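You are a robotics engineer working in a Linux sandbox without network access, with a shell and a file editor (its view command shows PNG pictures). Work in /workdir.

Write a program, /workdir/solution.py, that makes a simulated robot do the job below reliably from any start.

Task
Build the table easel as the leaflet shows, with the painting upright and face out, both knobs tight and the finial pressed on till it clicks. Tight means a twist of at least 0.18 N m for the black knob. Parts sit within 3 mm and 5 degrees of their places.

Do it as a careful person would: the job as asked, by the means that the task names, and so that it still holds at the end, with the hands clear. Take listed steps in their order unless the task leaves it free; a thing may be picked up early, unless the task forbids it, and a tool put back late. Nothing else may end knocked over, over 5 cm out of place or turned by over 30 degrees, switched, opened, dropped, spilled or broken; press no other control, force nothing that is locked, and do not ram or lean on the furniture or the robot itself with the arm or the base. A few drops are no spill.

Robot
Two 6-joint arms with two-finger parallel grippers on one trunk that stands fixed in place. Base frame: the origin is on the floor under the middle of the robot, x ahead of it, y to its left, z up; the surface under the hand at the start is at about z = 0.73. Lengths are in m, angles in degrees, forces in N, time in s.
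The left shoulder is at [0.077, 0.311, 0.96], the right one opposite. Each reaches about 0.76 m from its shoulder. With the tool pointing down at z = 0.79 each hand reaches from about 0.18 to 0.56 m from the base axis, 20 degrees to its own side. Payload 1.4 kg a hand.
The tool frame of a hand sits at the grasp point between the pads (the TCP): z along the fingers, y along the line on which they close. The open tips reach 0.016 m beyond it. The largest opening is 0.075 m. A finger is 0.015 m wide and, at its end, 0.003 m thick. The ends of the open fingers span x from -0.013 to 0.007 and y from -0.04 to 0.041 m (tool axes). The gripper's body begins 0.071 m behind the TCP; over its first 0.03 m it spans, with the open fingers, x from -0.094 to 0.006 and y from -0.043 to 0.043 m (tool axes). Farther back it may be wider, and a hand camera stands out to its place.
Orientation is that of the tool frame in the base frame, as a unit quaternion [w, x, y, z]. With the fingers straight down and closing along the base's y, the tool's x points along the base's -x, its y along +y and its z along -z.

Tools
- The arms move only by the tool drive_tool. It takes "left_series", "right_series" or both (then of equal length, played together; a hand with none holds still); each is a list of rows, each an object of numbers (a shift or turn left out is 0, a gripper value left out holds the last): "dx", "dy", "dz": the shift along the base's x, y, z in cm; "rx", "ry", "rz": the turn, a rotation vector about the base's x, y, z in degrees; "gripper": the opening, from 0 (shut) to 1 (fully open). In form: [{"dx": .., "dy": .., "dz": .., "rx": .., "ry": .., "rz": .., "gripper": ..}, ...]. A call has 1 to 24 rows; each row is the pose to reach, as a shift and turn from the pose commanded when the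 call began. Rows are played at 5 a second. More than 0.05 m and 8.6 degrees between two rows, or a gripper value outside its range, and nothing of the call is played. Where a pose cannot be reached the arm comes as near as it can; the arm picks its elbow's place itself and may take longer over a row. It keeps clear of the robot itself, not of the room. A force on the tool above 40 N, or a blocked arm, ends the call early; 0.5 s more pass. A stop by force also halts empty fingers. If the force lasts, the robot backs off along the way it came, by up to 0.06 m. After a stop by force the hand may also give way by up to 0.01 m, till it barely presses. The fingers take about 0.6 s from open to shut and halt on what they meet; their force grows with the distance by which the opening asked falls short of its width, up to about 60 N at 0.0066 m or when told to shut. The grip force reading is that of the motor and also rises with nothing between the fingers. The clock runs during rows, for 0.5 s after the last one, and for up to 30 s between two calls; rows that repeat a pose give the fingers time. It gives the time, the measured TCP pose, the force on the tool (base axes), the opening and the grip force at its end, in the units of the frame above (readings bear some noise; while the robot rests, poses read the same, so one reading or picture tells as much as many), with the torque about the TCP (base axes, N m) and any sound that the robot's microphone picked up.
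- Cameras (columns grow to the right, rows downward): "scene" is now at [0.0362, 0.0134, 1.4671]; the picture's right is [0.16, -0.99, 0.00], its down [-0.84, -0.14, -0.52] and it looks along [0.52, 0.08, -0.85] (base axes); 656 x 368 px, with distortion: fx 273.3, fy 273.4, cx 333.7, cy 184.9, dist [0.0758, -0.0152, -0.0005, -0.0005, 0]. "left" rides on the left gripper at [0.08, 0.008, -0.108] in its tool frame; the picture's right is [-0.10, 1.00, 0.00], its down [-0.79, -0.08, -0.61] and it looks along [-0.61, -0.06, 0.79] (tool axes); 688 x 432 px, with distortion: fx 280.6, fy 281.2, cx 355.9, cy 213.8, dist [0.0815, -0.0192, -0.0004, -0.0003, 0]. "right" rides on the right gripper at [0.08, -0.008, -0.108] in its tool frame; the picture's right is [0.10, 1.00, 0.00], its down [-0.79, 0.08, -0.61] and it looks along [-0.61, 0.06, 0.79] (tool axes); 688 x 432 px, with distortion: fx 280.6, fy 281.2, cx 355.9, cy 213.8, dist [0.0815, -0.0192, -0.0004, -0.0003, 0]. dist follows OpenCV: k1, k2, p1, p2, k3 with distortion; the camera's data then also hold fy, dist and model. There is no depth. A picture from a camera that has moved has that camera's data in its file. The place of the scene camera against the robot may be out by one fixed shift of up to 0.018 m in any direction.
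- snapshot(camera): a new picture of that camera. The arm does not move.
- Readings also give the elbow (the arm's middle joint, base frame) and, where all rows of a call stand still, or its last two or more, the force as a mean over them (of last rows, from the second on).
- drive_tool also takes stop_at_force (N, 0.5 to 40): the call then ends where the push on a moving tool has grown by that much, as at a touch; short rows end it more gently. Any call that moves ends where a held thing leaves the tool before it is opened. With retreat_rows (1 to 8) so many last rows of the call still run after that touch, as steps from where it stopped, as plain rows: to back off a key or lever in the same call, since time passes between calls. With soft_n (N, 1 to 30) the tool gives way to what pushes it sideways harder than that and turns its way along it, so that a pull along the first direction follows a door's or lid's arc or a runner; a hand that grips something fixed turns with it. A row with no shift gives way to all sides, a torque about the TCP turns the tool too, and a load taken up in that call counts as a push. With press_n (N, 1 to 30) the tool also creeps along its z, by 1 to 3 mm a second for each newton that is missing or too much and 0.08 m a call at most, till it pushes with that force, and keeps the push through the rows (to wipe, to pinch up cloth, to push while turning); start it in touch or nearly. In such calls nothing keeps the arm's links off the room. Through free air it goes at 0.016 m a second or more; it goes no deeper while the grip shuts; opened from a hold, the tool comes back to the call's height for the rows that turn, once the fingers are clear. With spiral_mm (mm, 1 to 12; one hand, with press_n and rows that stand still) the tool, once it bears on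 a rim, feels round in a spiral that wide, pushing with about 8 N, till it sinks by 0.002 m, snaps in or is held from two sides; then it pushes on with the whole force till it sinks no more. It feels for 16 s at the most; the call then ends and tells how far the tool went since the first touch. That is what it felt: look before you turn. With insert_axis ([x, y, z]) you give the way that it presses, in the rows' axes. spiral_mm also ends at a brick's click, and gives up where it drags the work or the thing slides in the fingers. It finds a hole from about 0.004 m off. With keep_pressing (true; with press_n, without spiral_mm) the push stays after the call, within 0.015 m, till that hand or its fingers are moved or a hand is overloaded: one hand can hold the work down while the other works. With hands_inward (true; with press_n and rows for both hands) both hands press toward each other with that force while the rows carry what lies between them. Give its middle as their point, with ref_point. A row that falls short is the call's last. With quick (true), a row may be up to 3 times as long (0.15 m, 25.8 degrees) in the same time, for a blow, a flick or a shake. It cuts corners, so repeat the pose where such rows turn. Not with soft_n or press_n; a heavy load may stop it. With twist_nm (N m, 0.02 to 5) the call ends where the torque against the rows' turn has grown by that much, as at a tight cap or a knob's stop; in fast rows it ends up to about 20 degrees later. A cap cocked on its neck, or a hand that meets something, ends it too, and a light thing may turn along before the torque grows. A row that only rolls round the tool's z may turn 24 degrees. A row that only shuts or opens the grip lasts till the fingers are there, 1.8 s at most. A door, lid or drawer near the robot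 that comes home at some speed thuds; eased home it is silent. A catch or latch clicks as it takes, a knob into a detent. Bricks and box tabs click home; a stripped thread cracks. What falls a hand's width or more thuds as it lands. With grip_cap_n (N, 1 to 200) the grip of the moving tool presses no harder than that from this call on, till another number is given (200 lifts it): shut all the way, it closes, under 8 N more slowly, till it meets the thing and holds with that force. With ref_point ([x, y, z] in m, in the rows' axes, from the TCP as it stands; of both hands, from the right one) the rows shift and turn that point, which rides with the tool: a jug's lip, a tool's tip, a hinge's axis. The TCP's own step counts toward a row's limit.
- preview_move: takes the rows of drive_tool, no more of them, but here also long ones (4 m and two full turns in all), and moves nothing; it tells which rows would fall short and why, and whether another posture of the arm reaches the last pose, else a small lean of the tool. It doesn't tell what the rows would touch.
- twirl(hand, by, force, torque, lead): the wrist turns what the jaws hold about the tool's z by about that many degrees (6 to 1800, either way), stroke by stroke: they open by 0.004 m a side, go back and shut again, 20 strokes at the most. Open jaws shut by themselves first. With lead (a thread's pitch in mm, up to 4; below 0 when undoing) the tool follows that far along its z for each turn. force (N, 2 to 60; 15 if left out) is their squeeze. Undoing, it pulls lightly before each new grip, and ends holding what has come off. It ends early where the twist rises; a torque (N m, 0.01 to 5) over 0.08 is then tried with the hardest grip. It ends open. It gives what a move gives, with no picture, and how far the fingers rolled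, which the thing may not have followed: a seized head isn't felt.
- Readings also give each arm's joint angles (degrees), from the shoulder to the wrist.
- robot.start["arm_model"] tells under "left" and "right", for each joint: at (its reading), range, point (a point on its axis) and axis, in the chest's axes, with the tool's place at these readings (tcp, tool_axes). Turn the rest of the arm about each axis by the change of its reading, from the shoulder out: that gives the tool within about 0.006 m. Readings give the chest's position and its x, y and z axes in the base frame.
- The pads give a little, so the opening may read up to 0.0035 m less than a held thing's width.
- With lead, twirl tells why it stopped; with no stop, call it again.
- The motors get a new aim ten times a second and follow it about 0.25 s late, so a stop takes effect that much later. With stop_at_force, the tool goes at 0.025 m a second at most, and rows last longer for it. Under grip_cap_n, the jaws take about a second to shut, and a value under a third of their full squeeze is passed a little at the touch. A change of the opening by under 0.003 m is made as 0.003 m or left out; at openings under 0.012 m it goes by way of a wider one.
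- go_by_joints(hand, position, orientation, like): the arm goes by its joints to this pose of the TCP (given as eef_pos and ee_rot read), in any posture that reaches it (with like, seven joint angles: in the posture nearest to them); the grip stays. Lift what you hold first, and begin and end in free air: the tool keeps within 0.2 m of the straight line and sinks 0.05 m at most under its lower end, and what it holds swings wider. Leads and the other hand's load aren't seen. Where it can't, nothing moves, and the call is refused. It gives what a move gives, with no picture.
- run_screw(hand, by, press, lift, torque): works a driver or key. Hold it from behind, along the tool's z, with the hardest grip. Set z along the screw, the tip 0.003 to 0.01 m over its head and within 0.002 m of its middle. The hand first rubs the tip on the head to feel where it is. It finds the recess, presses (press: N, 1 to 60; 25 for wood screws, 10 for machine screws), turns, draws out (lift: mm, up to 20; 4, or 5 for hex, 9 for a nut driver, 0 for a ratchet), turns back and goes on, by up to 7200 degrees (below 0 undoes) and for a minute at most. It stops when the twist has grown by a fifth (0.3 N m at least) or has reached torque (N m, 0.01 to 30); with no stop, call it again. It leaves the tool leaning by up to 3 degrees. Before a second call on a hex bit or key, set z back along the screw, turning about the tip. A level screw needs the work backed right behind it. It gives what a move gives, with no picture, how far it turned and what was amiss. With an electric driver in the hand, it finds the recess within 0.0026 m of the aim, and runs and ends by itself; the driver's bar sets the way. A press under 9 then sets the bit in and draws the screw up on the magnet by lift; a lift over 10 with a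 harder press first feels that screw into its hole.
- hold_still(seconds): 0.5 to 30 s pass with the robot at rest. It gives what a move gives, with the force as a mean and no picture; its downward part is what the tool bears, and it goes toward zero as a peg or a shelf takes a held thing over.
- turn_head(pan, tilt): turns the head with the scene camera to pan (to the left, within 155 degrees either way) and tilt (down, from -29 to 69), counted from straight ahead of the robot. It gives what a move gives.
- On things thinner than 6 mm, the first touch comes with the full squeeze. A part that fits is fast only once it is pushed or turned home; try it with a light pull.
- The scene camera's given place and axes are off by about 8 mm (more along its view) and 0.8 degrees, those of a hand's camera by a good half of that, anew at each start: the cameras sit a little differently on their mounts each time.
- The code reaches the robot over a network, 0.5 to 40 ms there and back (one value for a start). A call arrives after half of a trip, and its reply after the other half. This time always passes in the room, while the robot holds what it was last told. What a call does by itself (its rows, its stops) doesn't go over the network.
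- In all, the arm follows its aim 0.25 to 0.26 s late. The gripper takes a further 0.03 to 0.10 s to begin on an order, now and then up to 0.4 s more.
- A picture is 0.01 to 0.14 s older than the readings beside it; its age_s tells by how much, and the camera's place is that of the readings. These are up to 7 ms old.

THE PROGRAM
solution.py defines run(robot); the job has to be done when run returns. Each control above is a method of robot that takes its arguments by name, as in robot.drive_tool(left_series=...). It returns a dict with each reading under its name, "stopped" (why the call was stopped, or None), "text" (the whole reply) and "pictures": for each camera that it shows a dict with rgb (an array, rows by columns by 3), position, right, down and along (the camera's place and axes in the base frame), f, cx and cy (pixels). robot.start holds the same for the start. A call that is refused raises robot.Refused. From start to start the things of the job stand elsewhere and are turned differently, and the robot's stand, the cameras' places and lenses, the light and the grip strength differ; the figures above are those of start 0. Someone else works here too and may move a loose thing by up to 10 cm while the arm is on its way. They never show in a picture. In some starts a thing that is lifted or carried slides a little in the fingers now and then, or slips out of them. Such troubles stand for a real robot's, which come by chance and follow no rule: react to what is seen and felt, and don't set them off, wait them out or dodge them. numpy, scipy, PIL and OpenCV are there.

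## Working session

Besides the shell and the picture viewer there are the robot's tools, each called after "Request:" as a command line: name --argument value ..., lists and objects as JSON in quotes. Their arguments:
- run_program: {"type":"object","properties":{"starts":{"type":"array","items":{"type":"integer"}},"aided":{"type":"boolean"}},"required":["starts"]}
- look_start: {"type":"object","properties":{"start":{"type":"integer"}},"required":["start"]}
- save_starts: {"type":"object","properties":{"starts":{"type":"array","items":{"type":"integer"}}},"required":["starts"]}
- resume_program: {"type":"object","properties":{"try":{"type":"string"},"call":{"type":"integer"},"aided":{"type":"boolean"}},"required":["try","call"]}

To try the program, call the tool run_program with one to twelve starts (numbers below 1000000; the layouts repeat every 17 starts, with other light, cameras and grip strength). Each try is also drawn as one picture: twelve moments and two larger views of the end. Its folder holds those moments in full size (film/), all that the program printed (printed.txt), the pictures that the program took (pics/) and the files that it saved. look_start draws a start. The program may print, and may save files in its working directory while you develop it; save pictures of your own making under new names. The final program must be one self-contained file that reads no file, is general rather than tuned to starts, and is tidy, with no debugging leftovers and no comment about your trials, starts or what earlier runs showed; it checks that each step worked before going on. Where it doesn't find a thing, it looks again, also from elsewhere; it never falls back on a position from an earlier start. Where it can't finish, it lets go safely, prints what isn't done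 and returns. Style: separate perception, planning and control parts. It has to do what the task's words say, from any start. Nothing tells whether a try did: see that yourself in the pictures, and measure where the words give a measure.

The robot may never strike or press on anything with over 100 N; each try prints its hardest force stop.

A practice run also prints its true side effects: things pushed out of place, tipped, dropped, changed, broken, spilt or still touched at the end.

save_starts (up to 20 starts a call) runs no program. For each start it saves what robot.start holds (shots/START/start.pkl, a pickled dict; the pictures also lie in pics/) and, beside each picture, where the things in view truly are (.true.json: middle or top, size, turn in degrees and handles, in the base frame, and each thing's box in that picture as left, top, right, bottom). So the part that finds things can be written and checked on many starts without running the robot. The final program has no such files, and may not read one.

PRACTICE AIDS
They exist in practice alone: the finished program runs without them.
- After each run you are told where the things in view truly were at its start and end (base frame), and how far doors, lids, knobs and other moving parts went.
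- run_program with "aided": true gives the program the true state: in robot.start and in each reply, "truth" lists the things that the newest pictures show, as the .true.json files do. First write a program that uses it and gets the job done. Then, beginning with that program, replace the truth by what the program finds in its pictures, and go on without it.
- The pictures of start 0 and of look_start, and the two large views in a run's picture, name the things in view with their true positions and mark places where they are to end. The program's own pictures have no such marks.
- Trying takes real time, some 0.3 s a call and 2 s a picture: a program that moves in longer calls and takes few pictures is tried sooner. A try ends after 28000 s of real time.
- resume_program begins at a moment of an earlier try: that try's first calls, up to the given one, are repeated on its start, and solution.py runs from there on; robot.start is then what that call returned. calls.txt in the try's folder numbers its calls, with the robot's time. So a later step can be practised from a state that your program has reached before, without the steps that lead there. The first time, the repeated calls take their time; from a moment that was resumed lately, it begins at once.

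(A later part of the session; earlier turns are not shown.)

Request:
resume_program --try "047_start116" --call 440 --aided true

```text
start 116: the program ran to its end; ended at 868 s after 14 calls; force stops 0; side effects: none; picture: runs/049_start116/film.png
truly, at the start (base frame, m): easel base middle [0.5, 0.068, 0.756], turned -90.0 degrees; easel upright middle [0.562, 0.225, 0.752], turned -88.0 degrees; stop peg middle [0.432, -0.092, 0.749], turned -91.0 degrees; brass collar middle [0.523, -0.228, 0.74], turned -159.0 degrees; easel upright middle [0.561, 0.279, 0.752], turned -88.0 degrees; stop peg middle [0.431, -0.142, 0.749], turned -91.0 degrees; easel mast middle [0.56, 0.335, 0.752], turned -88.0 degrees; easel ledge middle [0.539, 0.5, 0.754], turned -24.0 degrees; top rail middle [0.551, 0.397, 0.751], turned 2.0 degrees; landscape painting middle [0.527, -0.294, 0.791], turned 179.0 degrees; canvas holder middle [0.628, -0.126, 0.746], turned 89.0 degrees; black knob middle [0.387, -0.221, 0.744], turned 134.0 degrees; black knob middle [0.448, -0.358, 0.738], turned 21.0 degrees; walnut finial middle [0.523, -0.167, 0.747], turned 75.0 degrees; shipping label middle [0.383, 0.661, 0.805], turned -90.0 degrees; label feeder middle [0.409, 0.661, 0.767], turned -90.0 degrees
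truly, at the end (base frame, m): easel base middle [0.406, 0.065, 0.756], turned -180.0 degrees; easel upright middle [0.472, 0.041, 0.869], turned 0.0 degrees; stop peg middle [0.472, 0.053, 0.799], turned 170.0 degrees; brass collar middle [0.523, -0.228, 0.74], turned -159.0 degrees; easel upright middle [0.34, 0.04, 0.869], turned -180.0 degrees; stop peg middle [0.34, 0.054, 0.799], turned 179.0 degrees; easel mast middle [0.406, 0.041, 0.87], turned -180.0 degrees; easel ledge middle [0.405, 0.059, 0.815], turned -180.0 degrees; top rail middle [0.551, 0.397, 0.751], turned 2.0 degrees; landscape painting middle [0.405, 0.056, 0.874], turned -180.0 degrees; canvas holder middle [0.628, -0.126, 0.746], turned 89.0 degrees; walnut finial middle [0.519, -0.165, 0.747], turned 142.0 degrees; fittings board middle [0.529, -0.194, 0.745], turned -91.0 degrees; ribbed parts board middle [0.553, 0.352, 0.737], turned -88.0 degrees
start 858.1 [('painting', [0.405, 0.056, 0.874])] L [0.3975, 0.1129, 0.9098] [7.1, 0.2, -0.3] R [0.2965, 0.0714, 0.8648] [-3.9, -8.7, -0.6] []
held 861.7 [('painting', [0.405, 0.056, 0.874])] L [0.3975, 0.1129, 0.9098] [7.9, -0.3, -0.1] R [0.2964, 0.0702, 0.8646] [-4.5, -8.6, -0.6] []
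resync 862.4 [('painting', [0.405, 0.056, 0.874])] L [0.3978, 0.1133, 0.9096] [0.9, -0.1, 0.0] R [0.2965, 0.0701, 0.8646] [-3.5, -8.0, 0.0] []
0.25 864.4 [('painting', [0.405, 0.056, 0.874])] L [0.4055, 0.1184, 0.9498] [-0.2, -2.1, -4.8] R [0.2965, 0.0701, 0.8647] [-4.0, -8.0, -0.5] []
0.5 866.3 [('painting', [0.405, 0.056, 0.874])] L [0.4083, 0.1262, 0.9917] [-1.4, -1.6, -5.7] R [0.2966, 0.0701, 0.8647] [-4.9, -8.4, -0.5] []
1.0 868.4 [('painting', [0.405, 0.056, 0.874])] L [0.4023, 0.1457, 1.074] [0.0, -2.2, -4.1] R [0.2966, 0.0701, 0.8647] [-4.2, -8.7, 0.7] []
```

```bash
cd /workdir/dev; sed -n '/^def make_painting/,/^def make_/p' src/c1_parts.py; sed -n 14,72p src/c1_parts.py; grep -v "# DEV" src/l2_scouting.py
```

```text
def make_painting():
    shape = Shape().block(170, 15.7, 0, 110, colour="canvas", ends=(0.3, 1))
    shape.paint(None, (-86, -9, -1), (86, -7.5, 111))
    shape.paint("sky", (-86, -9, 80), (30, -7.5, 108)).paint("field", (-86, -9, 2), (86, -7.5, 32))
    grips = [((x, 0, 99), Y, 16, abs(x) / 50) for x in range(-70, 71, 14)]
    grips += [((x, 0, z), Y, 16, 2.0) for x in (-74, 74) for z in (30, 55, 80)]
    grips += [((x, 0, 11), Y, 16, 2.0) for x in (-40, 0, 40)]
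    return Kind("painting", shape, rests=[np.eye(4), turn_x(-90 * DEG), turn_x(90 * DEG)],
                grips=grips, hooks=[(0, -3, 55), (0, 3, 55)], ends=[(-85, 0, 30), (85, 0, 30)], mass=0.06, squeeze=4 * MM)


def make_holder():

@dataclass(eq=False)
class Kind:
    """What is known of one kind of part.

    It may be put down in the first `steady` ones of its `rests`. Each grip is (middle in mm, closing axis, width in mm, cost).
    `hooks` are points (mm), in a hole or under a face, by which the fingertips can drag it. If it can slide at its place,
    `ends` are the two points (mm) at which to push it to and fro.
    """
    name: str
    shape: Shape
    rests: list = field(default_factory=lambda: [np.eye(4)])
    twins: list = field(default_factory=lambda: [np.eye(4)])
    is_round: bool = False
    grips: list = field(default_factory=list)
    hooks: list = field(default_factory=list)
    ends: list = field(default_factory=list)
    mass: float = 0.0
    steady: int = 1
    squeeze: float = 0.02

    def __post_init__(self):
        self.balls = self.shape.balls()
        self.rests = [self.set_down(rest) for rest in self.rests]

    @property
    def lies_flat(self):
        return self.name in ("base", "tray", "board")

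    @property
    def passable(self):
        """Whether two hands can hold it at once."""
        return self.shape.radius > 18 * MM and self.mass < 0.3

    @property
    def slide(self):
        """The axis along which it can slide at its place; zero if there is none."""
        return unit(np.subtract(*self.ends[::-1])) if self.ends else np.zeros(3)

    def fills(self, opening, width):
        """Whether fingers that were shut on that width of the part have halted on it."""
        return -min(4.5 * MM, 0.6 * self.squeeze) < opening - width < 3 * MM

    def set_down(self, T):
        """That attitude, with the middle over the origin and the lowest point at z = 0."""
        middle = apply(T, self.shape.middle)
        return shift(-middle[0], -middle[1], -apply(T, self.shape.corners)[:, 2].min()) @ T

    def alike(self, step=15 * DEG):
        """The motions that leave the part looking as it did."""
        spins = [turn_z(a) for a in np.arange(0, 2 * math.pi - 1e-6, step)] if self.is_round else [np.eye(4)]
        return np.array([twin @ spin for twin in self.twins for spin in spins])

    def ways_round(self):
        """The motions, beginning with none, that leave the part's outline much the same, though not its details."""
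        size, heart, ways = np.ptp(self.shape.skin, axis=0), shift(*self.shape.heart), [np.eye(4)]
        for R in Rotation.create_group("O").as_matrix():
            is_new = np.abs(np.array(ways)[:, None, :3, :3] @ self.alike()[:, :3, :3] - R).max((2, 3)).min() > 0.1
# ======================================================================
# Control, part 3: looking round for things
# ======================================================================

HEAD_POSES = ((0, 58), (18, 52), (-18, 52), (0, 66))


def points_around(places, radius):
    """A grid of points just over the table, within a radius of any of the places."""
    step = min(radius / 3, 0.035)
    grid = np.stack(np.meshgrid(*(np.arange(low, high, step) for low, high in WORK_AREA.T), TABLE_Z + 0.02), -1).reshape(-1, 3)
    near = np.linalg.norm(grid[:, None, :2] - np.array(places)[:, :2], axis=2).min(1) < radius
    return grid[near & (grid[:, 0] > 0.2) & (grid[:, 0] < 0.7)]


def unknown(things):
    return [thing for thing in things if not thing.known]


class Scouting:
    def __init__(self, handling):
        self.handling, self.world, self.rig, self.planner = handling, handling.world, handling.rig, handling.planner
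        self.finder, self.head_pose, self.surveyed = Finder(self.world), None, False
        self.head_poses, self.blank = collections.deque(HEAD_POSES), (self.world.values(), self.world.cov.copy())
        self.flat = [thing for thing in self.world.things if thing.kind.lies_flat]

    def head_view(self, head_pose):
        turned, self.head_pose = head_pose != self.head_pose, head_pose
        if turned:
            self.rig.turn_head(*head_pose)
        picture = self.rig.picture("scene")
        if turned:
            self.world.put(self.world.head, picture.stated_pose, spread((10, 10, 13), 0.6))
        return View(self.world, picture, self.world.head)

    def find_flat_things(self):
        """Finds the base, the tray and the board with the head's camera."""
        for head_pose in self.head_poses:
            view = self.head_view(head_pose)
            self.finder.find_flat_things(view)
            if not unknown(self.flat):
                return
        raise Setback(f"the {unknown(self.flat)[0].kind.name} was not found")

    def look_over(self, points, most):
        """Takes pictures of some points with each free hand, as long as they add enough. Forgets loose parts that are gone."""
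        merits = collections.defaultdict(list)
        for hand in self.world.hands.values():
            for _ in range(most if len(points) and not self.world.held_by(hand) else 0):
                posture, gain = self.planner.best_overview(hand, points, self.finder.shots)
                if gain < 0.04 * len(points):
                    break
                self.handling.go(hand, posture)
                view, found = self.handling.observe(hand)
                self.finder.keep(view, found)
                for thing in found:
                    merits[thing].append(found[thing])
            self.handling.park(hand)
        for thing in merits:
            if len(merits[thing]) >= 2 and not (any(merits[thing]) or thing.parent or thing.kind.lies_flat):
                self.world.forget(thing)

    def find_parts(self, needed, points):
        """Looks for some parts at these points first, then where they seem to be, then everywhere."""
        everywhere, sought = points_around([self.world.origin.pose[:3, 3]], 1.0), needed
        for count in range(7):
            self.look_over(points, 3 if count else 5)
            if count == 4:
                sought = self.finder.start_over()
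            places = self.finder.find_parts(sought, 0.56 if count else 0.62, 0.02 * min(count, 2))
            if not unknown(needed):
                return
            points = points_around(places, 0.04) if places and count != 2 else everywhere
        self.head_poses.rotate(-1)
        raise Setback(f"the {unknown(needed)[0].kind.name} was not found")

    def park_hands(self):
        for hand in self.world.hands.values():
            self.handling.park(hand)

    def survey(self):
        """Finds all the things of the job, and maps whatever else stands about."""
        self.world.restore(self.blank[0])
        self.world.cov, self.world.clutter, self.head_pose = self.blank[1].copy(), Clutter(Clutter.limits()), None
        self.park_hands()
        self.find_flat_things()
        self.world.clutter = Clutter.seen_in(self.finder.shots, self.world.things).raised()
        self.find_parts(unknown(self.world.things), points_around([self.world.one(name).middle for name in ("tray", "board")], 0.25))
        self.world.clutter = Clutter.seen_in(self.finder.shots, self.world.things)
        self.finder.shots, self.surveyed = [], True

    def find_again(self, parts):
        """Finds the flat things and some parts that were forgotten. Meanwhile the hands keep well over the table."""
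        clutter, self.world.clutter = self.world.clutter, self.world.clutter.raised()
        try:
            self.find_flat_things()
            if parts:
                self.find_parts(parts, points_around([thing.last_middle for thing in parts], 0.11))
            clutter = Clutter.seen_in(self.finder.shots, self.world.things, clutter)
        finally:
            self.world.clutter, self.finder.shots = clutter, []

    def check_base(self):
        """Looks with the head's camera whether the base still stands where it is believed."""
        view, base = self.head_view(self.head_pose or HEAD_POSES[0]), self.world.one("base")
        if not base.holder and view.amounts([base])[base] > 10 and view.merits_at(base, [np.eye(4)], base.surprises)[0] < 0.5:
            raise Missing(base)

    def catch_up(self, kind):
        """Makes sure that the easel and the parts of one kind are known. Other parts can wait, for they may lie under one of these."""
        lost = [thing for thing in unknown(self.world.all(kind.name)) if not (thing.place or kind.lies_flat)]
        if not self.surveyed:
            self.survey()
        elif lost or unknown(self.flat):
            self.park_hands()
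            self.find_again(lost)
        else:
            self.check_base()
```

```bash
cd /workdir/dev; sed -n '/    def reach(/,$p' src/l1_skills.py | grep -v "# DEV"
```

```text
    def reach(self, hand, goal):
        """Takes the tool along its own axis to a pose; backs off and comes again if it lands too far off.

        Fingertips that twice land a little short have met the ground, and then go less deep.
        """
        aim, shortfalls = goal, 0
        for tolerance in (1.5 * MM, 2 * MM, 2.5 * MM, math.inf):
            self.rig.line(hand, aim, 0.03)
            miss = step_between(goal, hand.pose)[:3]
            if np.linalg.norm(miss * (1, 0.6, 1)) < tolerance:
                break
            aim, shortfalls = aim @ shift(*np.clip(-0.4 * miss, -MM, MM)), shortfalls + (miss[2] < -2 * MM)
            self.rig.line(hand, goal @ shift(z=min(miss[2], 0) - 16 * MM))
            if miss[2] < -6 * MM:
                raise Stopped(f"the {hand.name} hand has met something")
            if shortfalls == 2:
                aim = goal = goal @ shift(z=miss[2])

    def seize(self, hand, thing, tool, width):
        """Brings the fingers round a part, looking twice on the way, and shuts them."""
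        self.attempt = hand, thing.pose @ tool
        opening = self.planner.opening_round(hand, thing, tool, width)
        self.go(hand, self.planner.entry_posture(hand, thing.pose @ tool), opening)
        for back in (BACK_OFF, 0.6 * BACK_OFF):
            if not thing.parent:
                self.world.loosen(thing, on_a_level(thing.pose, 0.7, 0.5, 0.3, 0.5))
            if not self.look(hand, [thing]) and (thing in self.in_view or not thing.place):
                raise Setback(f"the {thing.place.name} is not seen clearly") if thing.place else Missing(thing)
            self.rig.line(hand, thing.pose @ tool @ shift(z=0.4 * BACK_OFF - back))
        self.reach(hand, thing.pose @ tool)
        self.close_on(hand, thing, tool, width)

    def take(self, hand, thing, grasp):
        """Takes a part from where it rests, or from the other hand."""
        giver, held_before = thing.holder, thing.width
        self.seize(hand, thing, grasp.tool[0], grasp.width[0])
        if giver:
            self.open_and_withdraw(giver, held_before)
        else:
            self.stir(thing)
            self.rig.line(hand, shift(*resting(thing.pose, thing.kind).clear) @ hand.pose)
        self.look(hand, [thing])

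    def open_and_withdraw(self, hand, width):
        self.rig.grip(hand, width + LEAVING_SLACK)
        hand.load = 0.0
        self.rig.line(hand, self.planner.way_out(hand, BACK_OFF))
        if self.planner.clearance(hand, hand.q, self.planner.space(arm=self.world.other(hand))) < 5 * MM:
            self.rig.line(hand, self.planner.way_out(hand, BACK_OFF / 2))

    def pass_over(self, thing, route):
        giver = thing.holder
        self.go(giver, giver.joints_to_reach(route.pose @ inverse(thing.local)))
        self.look(giver, [thing])
        self.take(self.world.other(giver), thing, route.next_grasp)

    def put_down(self, thing, spot):
        hand = thing.holder
        self.attempt = hand, spot @ inverse(thing.local)
        self.make_room(hand, [spot @ inverse(thing.local)])
        self.go(hand, hand.joints_to_reach(shift(z=0.03) @ spot @ inverse(thing.local)))
        self.look(hand, [thing])
        self.rig.line(hand, shift(z=8 * MM) @ spot @ inverse(thing.local))
        self.rig.line(hand, shift(z=-2.5 * MM) @ spot @ inverse(thing.local), 0.02, free=False)
        off = step_between(pose(None, thing.middle), pose(None, thing.middle) @ pose(thing.pose[:3, :3] @ spot[:3, :3].T))
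        x, y, _ = thing.middle - apply(spot, thing.shape.middle)
        T = shift(x, y) @ spot @ turn(spot[2, :3] * off[5])
        self.stir(thing)
        self.world.put(thing, T, on_a_level(T, 2, 2, 0.5, 0.3))
        self.open_and_withdraw(hand, thing.width)
        if not self.look(hand, [thing]):
            raise Missing(thing)

    def check_on(self, hand, thing):
        self.world.loosen(thing, on_a_level(thing.pose, 0.7, 0.5, 0.3, 0.5))
        if not self.look(hand, [thing]):
            raise Missing(thing)

    def scoop(self, hand, thing, grasp, tools):
        """Slides the lower finger under an edge of the fallen painting, raises it till it lies along the pads, and takes it."""
        self.attempt, way = (hand, tools[2]), inverse(thing.pose) @ tools[1:]
        self.park(self.world.other(hand))
        self.go(hand, hand.joints_to_reach(tools[0]), SCOOP_OPENING)
        self.check_on(hand, thing)
        for tool in shift(z=-2 * MM) @ thing.pose @ way:
            self.rig.line(hand, tool, 0.02, free=False)
        self.stir(thing)
        self.world.put(thing, hand.pose @ inverse(grasp.tool[0]), thing.surprises)
        self.close_on(hand, thing, grasp.tool[0], grasp.width[0])
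        self.shake(hand, 3, 4)
        self.rig.line(hand, shift(*resting(thing.pose, thing.kind).clear) @ hand.pose)
        self.look(hand, [thing])

    def shove(self, hand, thing, start, end):
        """Pushes or drags a part with the shut fingertips; afterward it has to be found anew."""
        self.attempt, tip = (hand, start), (start @ FINGERTIP)[:3, 3]
        spot = apply(inverse(thing.pose), tip)
        self.park(self.world.other(hand))
        self.go(hand, hand.joints_to_reach(shift(z=0.03) @ start), FULL_OPENING)
        self.check_on(hand, thing)
        start, end = shift(*apply(thing.pose, spot) - tip) @ np.array([start, end])
        self.rig.line(hand, shift(z=0.018) @ start, opening=0.0)
        self.rig.line(hand, start, 0.03, free=False)
        self.rig.line(hand, end, 0.03, free=False)
        self.rig.line(hand, shift(z=0.03) @ blend(start, end, 0.85), via=[blend(start, end, 0.85)], free=False)
        self.rig.grip(hand, FULL_OPENING / 2)
        self.stir(thing)
        self.attempt = None
        raise Missing(thing, "had to be pushed within reach")

    def bring(self, thing, goal):
        """Gets the part into a hand that can put it at the goal; gives the look-alike pose that it will have there."""
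        for _ in range(7):
            _, route = self.planner.easiest([thing], goal)
            if route.then == "shove":
                self.shove(route.hand, thing, *route.pose)
            elif route.then == "scoop":
                self.scoop(route.hand, thing, route.grasp, route.pose)
            elif not thing.holder:
                self.park(self.world.other(route.hand))
                self.take(route.hand, thing, route.grasp)
            elif route.then == "other hand":
                self.pass_over(thing, route)
            elif route.then == "table":
                self.put_down(thing, route.pose)
            elif route.then == "anyhow":
                self.put_down(thing, route.pose)
                raise Missing(thing, "may have tipped over on the table")
            else:
                return route.pose
        raise Setback(f"no way was found to hold the {thing.kind.name} right")
```

```bash
cp /tmp/final_v2.py /workdir/solution.py; md5sum /workdir/solution.py; wc /workdir/solution.py; cd /workdir/dev; ls src; wc -l src/*
```

```text
a111c4f63cbf7415745632e822636245  /workdir/solution.py
  4115  24049 209666 /workdir/solution.py
a_geometry.py
b_shapes.py
c1_parts.py
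c2_robot.py
c3_steps.py
d_edges.py
e_colours.py
f1_world.py
f2_view.py
g_finder.py
h_space.py
i_motion.py
j_routes.py
j_site.py
k_rig.py
l1_skills.py
l2_scouting.py
m_fitting.py
n_job.py
   127 src/a_geometry.py
   177 src/b_shapes.py
   193 src/c1_parts.py
   178 src/c2_robot.py
    50 src/c3_steps.py
   252 src/d_edges.py
    47 src/e_colours.py
   262 src/f1_world.py
   365 src/f2_view.py
   385 src/g_finder.py
    93 src/h_space.py
   226 src/i_motion.py
   433 src/j_routes.py
    87 src/j_site.py
   165 src/k_rig.py
   249 src/l1_skills.py
   122 src/l2_scouting.py
   542 src/m_fitting.py
   185 src/n_job.py
  4138 total
```

```bash
cd /workdir/dev; cat src/n_job.py
```

```text
# ======================================================================
# Control, part 6: the whole job
# ======================================================================

class Job:
    TRIES = 12
    # By how much more a part may be off while further work is still going to shake it.
    SLACK = 0.6 * MM
    # How far (mm) a part may seem to be off along its axes. Across a hole or a bar it has no room to be off at all.
    LIMITS = {"peg": (6, 6, 1.7), "painting": (1.3, 4.5, 2.5), "knob": (6, 6, 11)}

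    def __init__(self, robot):
        self.world = World()
        self.rig, self.planner = Rig(robot, self.world), SitePlanner(self.world)
        self.handling = Handling(self.world, self.rig, self.planner)
        self.scouting = Scouting(self.handling)
        self.base, self.site, self.done = self.world.one("base"), None, set()

    def is_home(self, step, slack=0.0):
        if step.kind.name == "finial":
            return self.world.at(step).fast
        return np.all((np.abs(way_home(self.world, step)) - slack) / MM < self.LIMITS.get(step.kind.name, (6, 6, 2.3)))

    def stand_base(self, step):
        """Sets the base where the arms reach all of the easel."""
        if self.site is None:
            self.site = self.planner.site()
        off = step_between(self.site, self.base.pose)
        if self.base.holder or np.linalg.norm(off[:3]) > 8 * MM or np.linalg.norm(off[3:]) > 4 * DEG:
            self.handling.put_down(self.base, self.handling.bring(self.base, resting(self.site, step.kind)))
        self.base.place = step

    def choose(self, spare, goal):
        for thing in spare:
            self.handling.examine(thing)
        return self.planner.easiest(spare, goal)[0] if len(spare) > 1 else spare[0]

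    def look_at(self, step):
        """Looks anew at a part that sits in the easel; tells whether it is seen there."""
        thing, seen = self.world.at(step), set()
        self.world.loosen(thing, thing.surprises)
        for hand in self.world.hands.values():
            fitting = Fitting(self.handling, step, thing, hand)
            with contextlib.suppress(Setback):
                fitting.inspect(0.45 * MM if step.kind.name == "peg" else 0.8 * MM)
            seen |= fitting.seen
        if thing not in seen:
            fitting.is_gone(step.travel)
        note("LOOK AT", step.name, thing in seen, thing in fitting.seen, self.world.misplacement(step) / MM)  # DEV
        return thing in seen | fitting.seen

    def mend(self, step, fitting):
        """Pushes a part along if it has only slid, and else takes it anew."""
        thing, way = self.world.at(step), way_home(self.world, step)
        if self.is_home(step):
            return
        if abs(way @ step.kind.slide) > 0.6 * np.linalg.norm(way) and len(self.planner.failures) < 2:
            with contextlib.suppress(OutOfReach):
                return Nudging(self.handling, step, thing).run()
        if step.kind.name == "painting" and self.world.one("holder").place:
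            raise OutOfReach(thing)
        hand, tool, width = self.planner.best_finisher(thing)
        self.handling.seize(hand, thing, tool, width)
        fitting(self.handling, step, thing).run(is_in=True)

    def fit(self, step):
        """Fits a step's part, or sets right one that is in but not at its place."""
        thing, fitting = self.world.at(step), FITTINGS.get(step.kind.name, Fitting)
        if not thing:
            spare = [thing for thing in self.world.all(step.kind.name) if not thing.place]
            goal = goal_of(step, self.base.pose @ EASEL)
            thing = next((thing for thing in spare if thing.holder), None) or self.choose(spare, goal)
            self.world.relabel(thing, inverse(self.handling.bring(thing, goal)) @ goal.pose)
            checkpoint(self.rig, "holding " + step.name, site=self.site)  # DEV
            fitting(self.handling, step, thing).run()
        if not self.is_home(step):
            self.look_at(step)
            self.mend(step, fitting)
        if not self.is_home(step):
            if np.linalg.norm(self.world.misplacement(step) * (1, 1, 0) * (1 - step.kind.slide)) > 15 * MM:
                self.world.put(thing, thing.pose, spread(1, 1), None, thing)
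                thing.place = None
            raise Setback(f"the {step.name} is not at its place")

    def tighten(self, step):
        self.fit(step)
        Tightening(self.handling, step, self.world.at(step)).run()

    def recover(self, setback):
        """Notes what has failed, and forgets a thing that is not where it was believed to be."""
        if self.handling.attempt and not isinstance(setback, (Slipped, TurnedRound)):
            self.planner.failures.append(self.handling.attempt)
        self.handling.attempt = None
        thing = setback.thing if isinstance(setback, Missing) else None
        hand = thing and thing.holder
        if hand and not isinstance(setback, Slipped) and thing.kind.fills(hand.opening, thing.width):
            self.handling.shake(hand, 3, 5)
        elif thing is self.base or thing and not (thing.place and (thing.place in self.done or self.look_at(thing.place))):
            if hand:
                self.world.forget(thing)
                self.handling.open_and_withdraw(hand, thing.width)
            self.scouting.park_hands()
            self.world.forget(thing)
            thing.place = thing.place if thing is self.base else None

    def work_at(self, step, action, setback=None):
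        """Does some work on a step's part, if need be in several tries. A knob is done only once it is tight."""
        self.planner.failures = []
        for _ in range(self.TRIES):
            note("STEP", step.name)  # DEV
            try:
                if setback:
                    self.recover(setback)
                self.scouting.catch_up(step.kind)
                action(step)
                if step.kind.name != "knob" or self.world.at(step).fast:
                    self.done.add(step)
                checkpoint(self.rig, step.name, site=self.site)  # DEV
                return
            except Setback as trouble:
                setback = trouble
                print(f"{step.name}: {setback}")
                note("SETBACK", setback)  # DEV
        if not (self.world.at(step) and self.base.known):
            raise setback

    def fit_all(self, *names):
        for step in steps_of(*names):
            self.work_at(step, self.fit)

    def look_back(self, *names, slack=0.0):
        """Looks again at parts that only friction keeps at their places, and sets right those that have crept."""
        for step in steps_of(*names):
            self.look_at(step)
            if not self.is_home(step, slack):
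                self.work_at(step, self.fit)
                if np.linalg.norm(self.world.misplacement(step)) > 3 * MM:
                    self.done.discard(step)

    def make_sure_of(self, step):
        """Looks again at a part that lies loose at its place, and fetches it back if it has come off."""
        if not self.look_at(step):
            self.done.discard(step)
            self.work_at(step, self.fit, Missing(self.world.at(step)))

    def build(self):
        """Both knobs go on before either is tightened, for that can shake an uncovered collar off its stud."""
        self.work_at(STEPS[0], self.stand_base)
        self.fit_all("mast", "upright", "peg")
        self.look_back("peg")
        self.fit_all("ledge", "painting", "holder", "rail", "collar")
        self.look_back("peg", slack=self.SLACK)
        for collar, knob in zip(steps_of("collar"), steps_of("knob")):
            self.make_sure_of(collar)
            self.work_at(knob, self.fit)
        for knob in steps_of("knob"):
            self.work_at(knob, self.tighten)
            self.look_back("peg", slack=self.SLACK)
        self.fit_all("finial")
        self.look_back("peg", "painting")

    def let_go(self):
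        """Puts down whatever a hand still holds, and takes both hands clear."""
        for thing in self.world.things:
            if thing.holder:
                space = self.planner.space(without=thing)
                takers = self.planner.takers(thing, space)
                route = self.planner.by_table(thing.kind, takers, {}, space) or self.planner.anyhow(thing, space)
                with contextlib.suppress(Missing):
                    self.handling.put_down(thing, route.pose)
        self.scouting.park_hands()

    def run(self):
        for stage in (self.build, self.let_go):
            try:
                stage()
            except Exception as trouble:
                traceback.print_exc(file=__import__("sys").stdout) if not isinstance(trouble, Setback) else None  # DEV
                print(f"Giving up: {trouble}")
        undone = [step.name for step in STEPS if step not in self.done]
        print("Not done: " + ", ".join(undone) if undone else "The easel is built.")


def run(robot):
    Job(robot).run()
```

```bash
cd /workdir/dev; sed -n 1,330p src/m_fitting.py
```

```text
# ======================================================================
# Control, part 4: fitting a held part into its place
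# ======================================================================

HOVER = 6 * MM
# The pegs slope, and creep backward while the uprights are worked on. So they are set a little forward.
PEG_LEAD = 0.6 * MM


class Fitting:
    """One step of the leaflet, from the moment at which a hand holds the part the right way."""

    tap = 0.0

    def __init__(self, handling, step, thing, hand=None):
        self.handling, self.world, self.rig, self.planner = handling, handling.world, handling.rig, handling.planner
        self.step, self.thing, self.hand = step, thing, hand or thing.holder
        self.watcher = self.world.other(self.hand)
        self.base = self.world.one("base")
        self.hosts = [self.world.at(host) for host in step.hosts]
        self.marks, self.seen, self.open_grasp, self.aside = step.tips, set(), None, np.eye(4)

    @property
    def grasp(self):
        """The tool's pose in the part's axes, also while the fingers are open round it."""
        return inverse(self.thing.local) if self.thing.holder else self.open_grasp

    def part_at(self, height):
        """Where the part belongs at that height over its place, as its hosts now stand."""
        poses = np.array([host.pose @ inverse(host.place.place) @ self.step.lifted(height) for host in self.hosts])
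        if len(poses) == 1:
            return poses[0]
        ends = transform_each(poses, self.step.tips)
        return frame(poses[:, :3, 2].sum(0), ends[1] - ends[0], ends.mean(0)) @ shift(*-self.step.tips.mean(0))

    def tool_at(self, height, spin=0.0):
        return self.aside @ self.part_at(height) @ turn_z(spin) @ self.grasp

    @property
    def out(self):
        return unit(self.part_at(1.0)[:3, 3] - self.part_at(0.0)[:3, 3])

    @property
    def tip_heights(self):
        return (apply(self.thing.pose, self.step.tips) - apply(self.part_at(0), self.step.tips)) @ self.out

    @property
    def height(self):
        return self.tip_heights.max()

    @property
    def offsets(self):
        """How far each mark on the part is beside its way."""
        off = apply(self.thing.pose, self.marks) - apply(self.part_at(self.height), self.marks)
        return off - np.outer(off @ self.out, self.out)

    def report(self, tag):  # DEV
        R = self.world.at(STEPS[0]).pose[:3, :3] @ EASEL[:3, :3]  # DEV
        note("  %s height %.1f off" % (tag, self.height * 1e3), (self.offsets @ R * 1e3).round(1).tolist(), "rot", (R.T @ self.thing.pose[:3, :3] @ step_between(self.part_at(0), self.thing.pose)[3:] / DEG).round(1), "sd %.2f" % (self.doubt_measure()(self.world.cov) * 1e3), "F", self.rig.reply[self.hand.name + "_wrist_force"], "base", (self.base.pose[:2, 3] * 1e3).round(), round(heading(self.base.pose) / DEG))  # DEV

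    def doubt_measure(self):
        """A function that tells from a covariance how well the marks are known against the hosts."""
        slopes = np.concatenate([
            self.world.slope(self.thing, host, frame(self.out, (0.6, 0.7, 0.4), mark))[:3] * [[1], [1], [0.5]]
            for host, mark in zip(itertools.cycle(self.hosts), apply(self.thing.pose, self.marks))])
        return lambda covariance: math.sqrt(np.trace(slopes @ covariance @ slopes.T) / len(self.marks))

    def doubt_share(self, hand):
        """The share of the doubt that a good picture would leave, taken from where a hand is."""
        doubt = self.doubt_measure()
        return doubt(View(self.world, hand.lens, hand.camera).promise([self.thing] + self.hosts)) / doubt(self.world.cov)

    def glance(self):
        """Looks with each camera that can tell something from where it is."""
        for hand in (self.hand, self.watcher):
            if self.doubt_share(hand) < 0.85:
                self.seen |= self.handling.look(hand, [self.thing] + self.hosts)
        self.report("seen")  # DEV

    def sweep(self):
        """Some poses that the working hand goes through."""
        heights = np.linspace(0, self.step.travel + STAND_OFF, 2 + int(self.step.travel / 0.05))
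        return [self.tool_at(0) @ shift(z=-BACK_OFF)] + [self.tool_at(height) for height in heights]

    def inspect(self, enough):
        """Takes the other hand round till its pictures show the part well enough against its hosts.

        A place whose picture has told much less than it promised is not tried again.
        """
        nodes, doubt, shunned = [self.thing] + self.hosts, self.doubt_measure(), []
        for _ in range(3):
            if doubt(self.world.cov) < enough:
                break
            if self.doubt_share(self.watcher) < 0.55:
                shunned.append(self.watcher.camera.pose[:3, 3])
            postures = [] if self.grasp is None else self.hand.frames_for(np.array(self.sweep()))
            sweep = [pair for frames in postures if np.all(np.isfinite(frames)) for pair in arm_shapes(frames, self.hand.opening)]
            marks = apply(self.thing.pose, self.marks)
            space = self.planner.space(arm=self.hand, more=sweep)
            posture, left = self.planner.best_outlook(self.watcher, nodes, [marks.mean(0), *marks], doubt, space, shunned)
            note("  outlook %.2f -> %.2f" % (doubt(self.world.cov) * 1e3, left * 1e3))  # DEV
            if left > doubt(self.world.cov) or posture is self.watcher.q:
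                break
            with contextlib.suppress(Stopped):
                self.handling.go(self.watcher, posture)
            self.seen |= self.handling.look(self.watcher, nodes)
            self.report("seen")  # DEV

    def push_of(self, force):
        """The force and torque at the tool that push the part along its way."""
        along = -self.hand.pose[:3, :3].T @ self.out * force
        return np.r_[along, np.cross(apply(inverse(self.grasp), self.step.tips).mean(0), along)]

    def move(self, height, speed=0.025, force=0.0, free=False):
        """Leads the part along its way. A slanted wrist gives way to one side under a push, unless it is told the force."""
        astray = not free and np.linalg.norm(self.offsets, axis=1).max() > 1.5 * MM and self.height < self.step.travel
        self.rig.line(self.hand, self.tool_at(height), speed, [self.tool_at(self.height + 0.5 * MM)] * int(astray),
                      push=self.push_of(force), free=free)
        self.report("move to %.1f:" % (height * 1e3))  # DEV

    def review(self, enough=math.inf):
        """Looks again after a touch: the part may sit otherwise in the fingers, and the base may have shifted."""
        self.handling.shake(self.hand, 0.45, 0.7)
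        self.world.loosen(self.base, on_a_level(self.base.pose, 0.3, 0.2))
        self.glance()
        self.inspect(enough)

    def approach(self):
        travel = self.step.travel
        self.handling.make_room(self.hand, self.sweep())
        self.handling.go(self.hand, self.hand.joints_to_reach(self.tool_at(travel + STAND_OFF)))
        if self.step.kind.name == "painting":
            self.handling.examine(self.thing)
        self.move(travel + 2 * HOVER, free=True)
        self.glance()
        self.inspect(0.45 * MM)
        if self.seen.isdisjoint(self.hosts):
            raise Missing(self.base)
        if self.thing not in self.seen:
            raise Missing(self.thing)

    def hover(self, with_care):
        """Brings the part just over its entry; with care, it is also looked at there."""
        self.move(self.step.travel + HOVER, free=True)
        if with_care:
            self.review(0.6 * MM)
        if np.linalg.norm(self.offsets - self.aside[:3, 3], axis=1).max() > (1.5 if with_care else 2.5) * MM:
            self.move(self.step.travel + 0.6 * HOVER, free=True)

    def enter(self, depth):
        """Taps till the part goes in; the later taps feel round in a spiral."""
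        travel = self.step.travel
        for count in range(10):
            across = (frame(self.out, (0.6, 0.7, 0.4)) @ turn_z(count * 137 * DEG))[:3, 0]
            self.aside = shift(*across * np.clip(0.3 * (count - 1), 0, 1) * MM)
            self.hover(count >= 2)
            for deeper in (0, 5 * MM, 10 * MM):
                self.move(travel - depth - deeper, force=self.tap)
                self.review()
                if self.height < travel - 0.6 * depth:
                    self.aside = np.eye(4)
                    return
                self.inspect(0.6 * MM)
                if self.height > travel - 0.8 * MM or np.abs(self.offsets).max() > 2.5 * MM:
                    break
            self.move(travel + 2 * HOVER, free=True)
            if count >= 3:
                self.review(0.45 * MM)
        raise Setback(f"the {self.step.name} does not go in")

    def work_in(self, force):
        """Rocks a part that binds about its tips, pushing it on a little; then eases off."""
        start = self.height
        pivot = frame(self.step.out, (0.6, 0.7, 0.4), apply(self.step.lifted(0), self.step.tips).mean(0))
        pivot = inverse(self.step.lifted(0)) @ pivot
        lean = min(2.5 * DEG, 2.5 * MM / np.linalg.norm(self.grasp[:3, 3] - pivot[:3, 3]))
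        tools = [self.part_at(start - 3 * MM * t) @ pivot @ turn(lean * math.sin(math.pi * t) * (X * math.cos(a) + Y * math.sin(a)))
                 @ inverse(pivot) @ self.grasp for t, a in zip(np.linspace(0, 1, 20), np.arange(20) * 50 * DEG)]
        self.rig.follow(self.hand, self.hand.joints_to_reach(np.array(tools)), self.push_of(force), free=False)
        self.report("worked %d" % force)  # DEV
        self.move(self.height)

    def slide_home(self):
        self.move(-2 * MM, 0.05)
        for force in (3, 5, 5, 8, 8, 12, 12, 16, 16, 0):
            self.review(1.0 * MM)
            if self.tip_heights.min() < (1.2 if force < 8 else 1.8) * MM and self.height < 4 * MM:
                return
            before = self.height
            self.work_in(force)
            if before - self.height > 2 * MM and self.height > 3 * MM:
                self.move(-2 * MM, 0.03)
        raise Setback(f"the {self.step.name} does not go home")

    def placed_at(self, height):
        """The pose in which the part would rest at that height."""
        return self.part_at(height) @ inverse(self.step.lifted(0)) @ self.step.place

    def leave_at(self, height, covariance):
        """From now on the part counts as a piece of the easel."""
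        self.world.put(self.thing, self.placed_at(height), covariance, self.base, self.base)
        self.thing.place = self.step

    def let_go(self, height=0.0):
        """Opens the hand, and makes sure that the part stays."""
        self.leave_at(height, spread(1.5, 0.7))
        self.open_grasp = None
        self.handling.open_and_withdraw(self.hand, self.thing.width)
        self.seen = self.handling.look(self.hand, [self.thing]) | self.handling.look(self.watcher, [self.thing])
        self.inspect(1.0 * MM)
        note("  placed", six(step_between(self.base.pose @ EASEL @ self.step.place, self.thing.pose)), self.world.misplacement(self.step) * 1e3)  # DEV
        if self.thing not in self.seen and self.is_gone(max(height, 0.3 * self.step.travel)):
            raise Missing(self.thing)

    def is_gone(self, highest):
        """Looks for a part anywhere from its place up to some height; tells whether that way is in view, and empty."""
        heights = np.r_[np.arange(0, highest + 5 * MM, 6 * MM), (-6 * MM, -12 * MM) * (self.step.kind.name == "peg")]
        doubt = spread_at(self.thing.pose, frame(self.out, (0.6, 0.7, 0.4), self.thing.middle), spread((1, 1, 3), 1.5))
        in_view = False
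        for hand in (self.hand, self.watcher):
            view = View(self.world, self.rig.picture(hand.name), hand.camera)
            view.check([thing for thing in self.world.things if thing.root is self.base and thing is not self.thing])
            merits = view.merits_at(self.thing, [inverse(self.thing.pose) @ self.placed_at(height) for height in heights], doubt)
            note("  on its way", merits.round(2))  # DEV
            if merits.max() > 0.62:
                self.leave_at(heights[merits.argmax()], doubt)
                view.match([self.thing])
                self.seen.add(self.thing)
                return False
            in_view |= merits[0] > 0
        return in_view

    def break_off(self, setback):
        """After a setback, a part that is well in is left there, and one that is not is drawn clear."""
        if not self.thing.holder or np.abs(self.offsets).max() > 8 * MM or self.height > self.step.travel + STAND_OFF:
            return
        easel_lost = isinstance(setback, Missing) and setback.thing is self.base
        if isinstance(setback, Slipped) or self.height < self.step.travel - 5 * MM and not easel_lost:
            self.let_go(max(self.height, 0.0))
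            raise Setback(str(setback))
        self.rig.line(self.hand, shift(*self.out * (self.step.travel + STAND_OFF - self.height)) @ self.hand.pose, 0.03, free=False)

    def put_in(self):
        self.approach()
        self.enter(min(7 * MM, self.step.travel))

    def finish(self):
        self.slide_home()
        self.let_go()

    def run(self, is_in=False):
        self.handling.attempt = self.hand, self.tool_at(0)
        try:
            if not is_in:
                self.put_in()
            self.thing.guided = self.thing.kind.is_round
            self.finish()
        except Setback as setback:
            self.break_off(setback)
            raise
        finally:
            self.thing.guided = False


class Pegging(Fitting):
    """A peg has no stop, so it is slid to its depth by eye. If it binds or the hand lacks room, it is left part way in."""

    tap = 0.5

    def __init__(self, *arguments):
        super().__init__(*arguments)
        self.marks = np.r_[self.step.tips, -0.7 * self.step.tips]

    @property
    def deepest(self):
        """How far in the hand can take the peg without touching the easel, for the peg may have pivoted between the pads."""
        heights = PEG_LEAD + np.arange(18) * MM
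        easel = Space([(thing.shape, thing.pose) for thing in self.world.things if thing.place])
        balls = place_balls(np.array([self.tool_at(height) for height in heights]), hand_balls(self.thing.width))
        return heights[np.argmax(easel.clearance(balls) > 0.5 * MM)]

    def slide_home(self):
        stalls = 0
        for _ in range(10):
            before = self.height
            way = np.clip(self.deepest - before, -10 * MM, 4 * MM)
            self.move(before + way, 0.015, force=-np.clip(way / (6 * MM), -1.0, 1.0))
            self.review(0.8 * MM)
            if abs(self.height - self.deepest) < 0.9 * MM:
                return
            stalls = stalls + 1 if (self.height - before) / way < 0.35 else 0
            if stalls >= 2 and self.height < self.step.travel - 12 * MM:
                break
        if self.height > self.step.travel - 12 * MM:
            raise Setback(f"the {self.step.name} binds")
        self.move(self.height + 2 * MM, 0.015)

    def finish(self):
        self.slide_home()
        self.let_go(self.height)


def way_home(world, step):
    """The shift, in its own axes, that would bring a step's part to where it is wanted."""
    return -world.misplacement(step) - Z * PEG_LEAD * (step.kind.name == "peg")


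class Nudging(Fitting):
    """Pushes a peg or the painting along to its place with the shut fingertips, bit by bit and by eye."""

    def __init__(self, handling, step, thing):
        way = thing.kind.slide * (thing.kind.slide @ way_home(handling.world, step))
        hand, touch = handling.planner.best_nudge(thing, way)
        super().__init__(handling, step, thing, hand)
        self.open_grasp, self.toward = touch, unit(way)

    @property
    def rest(self):
        return way_home(self.world, self.step) @ self.toward

    @property
    def advance(self):
        """How far the fingertips are beyond the end of the part as it is believed."""
        return ((inverse(self.thing.pose) @ self.hand.pose - self.grasp) @ FINGERTIP)[:3, 3] @ self.toward

    def tool_beyond(self, advance):
        return self.thing.pose @ shift(*advance * self.toward) @ self.grasp

    def sweep(self):
        return [self.tool_beyond(-RUN_UP) @ shift(z=-BACK_OFF), self.tool_beyond(-RUN_UP), self.tool_beyond(self.rest)]
```

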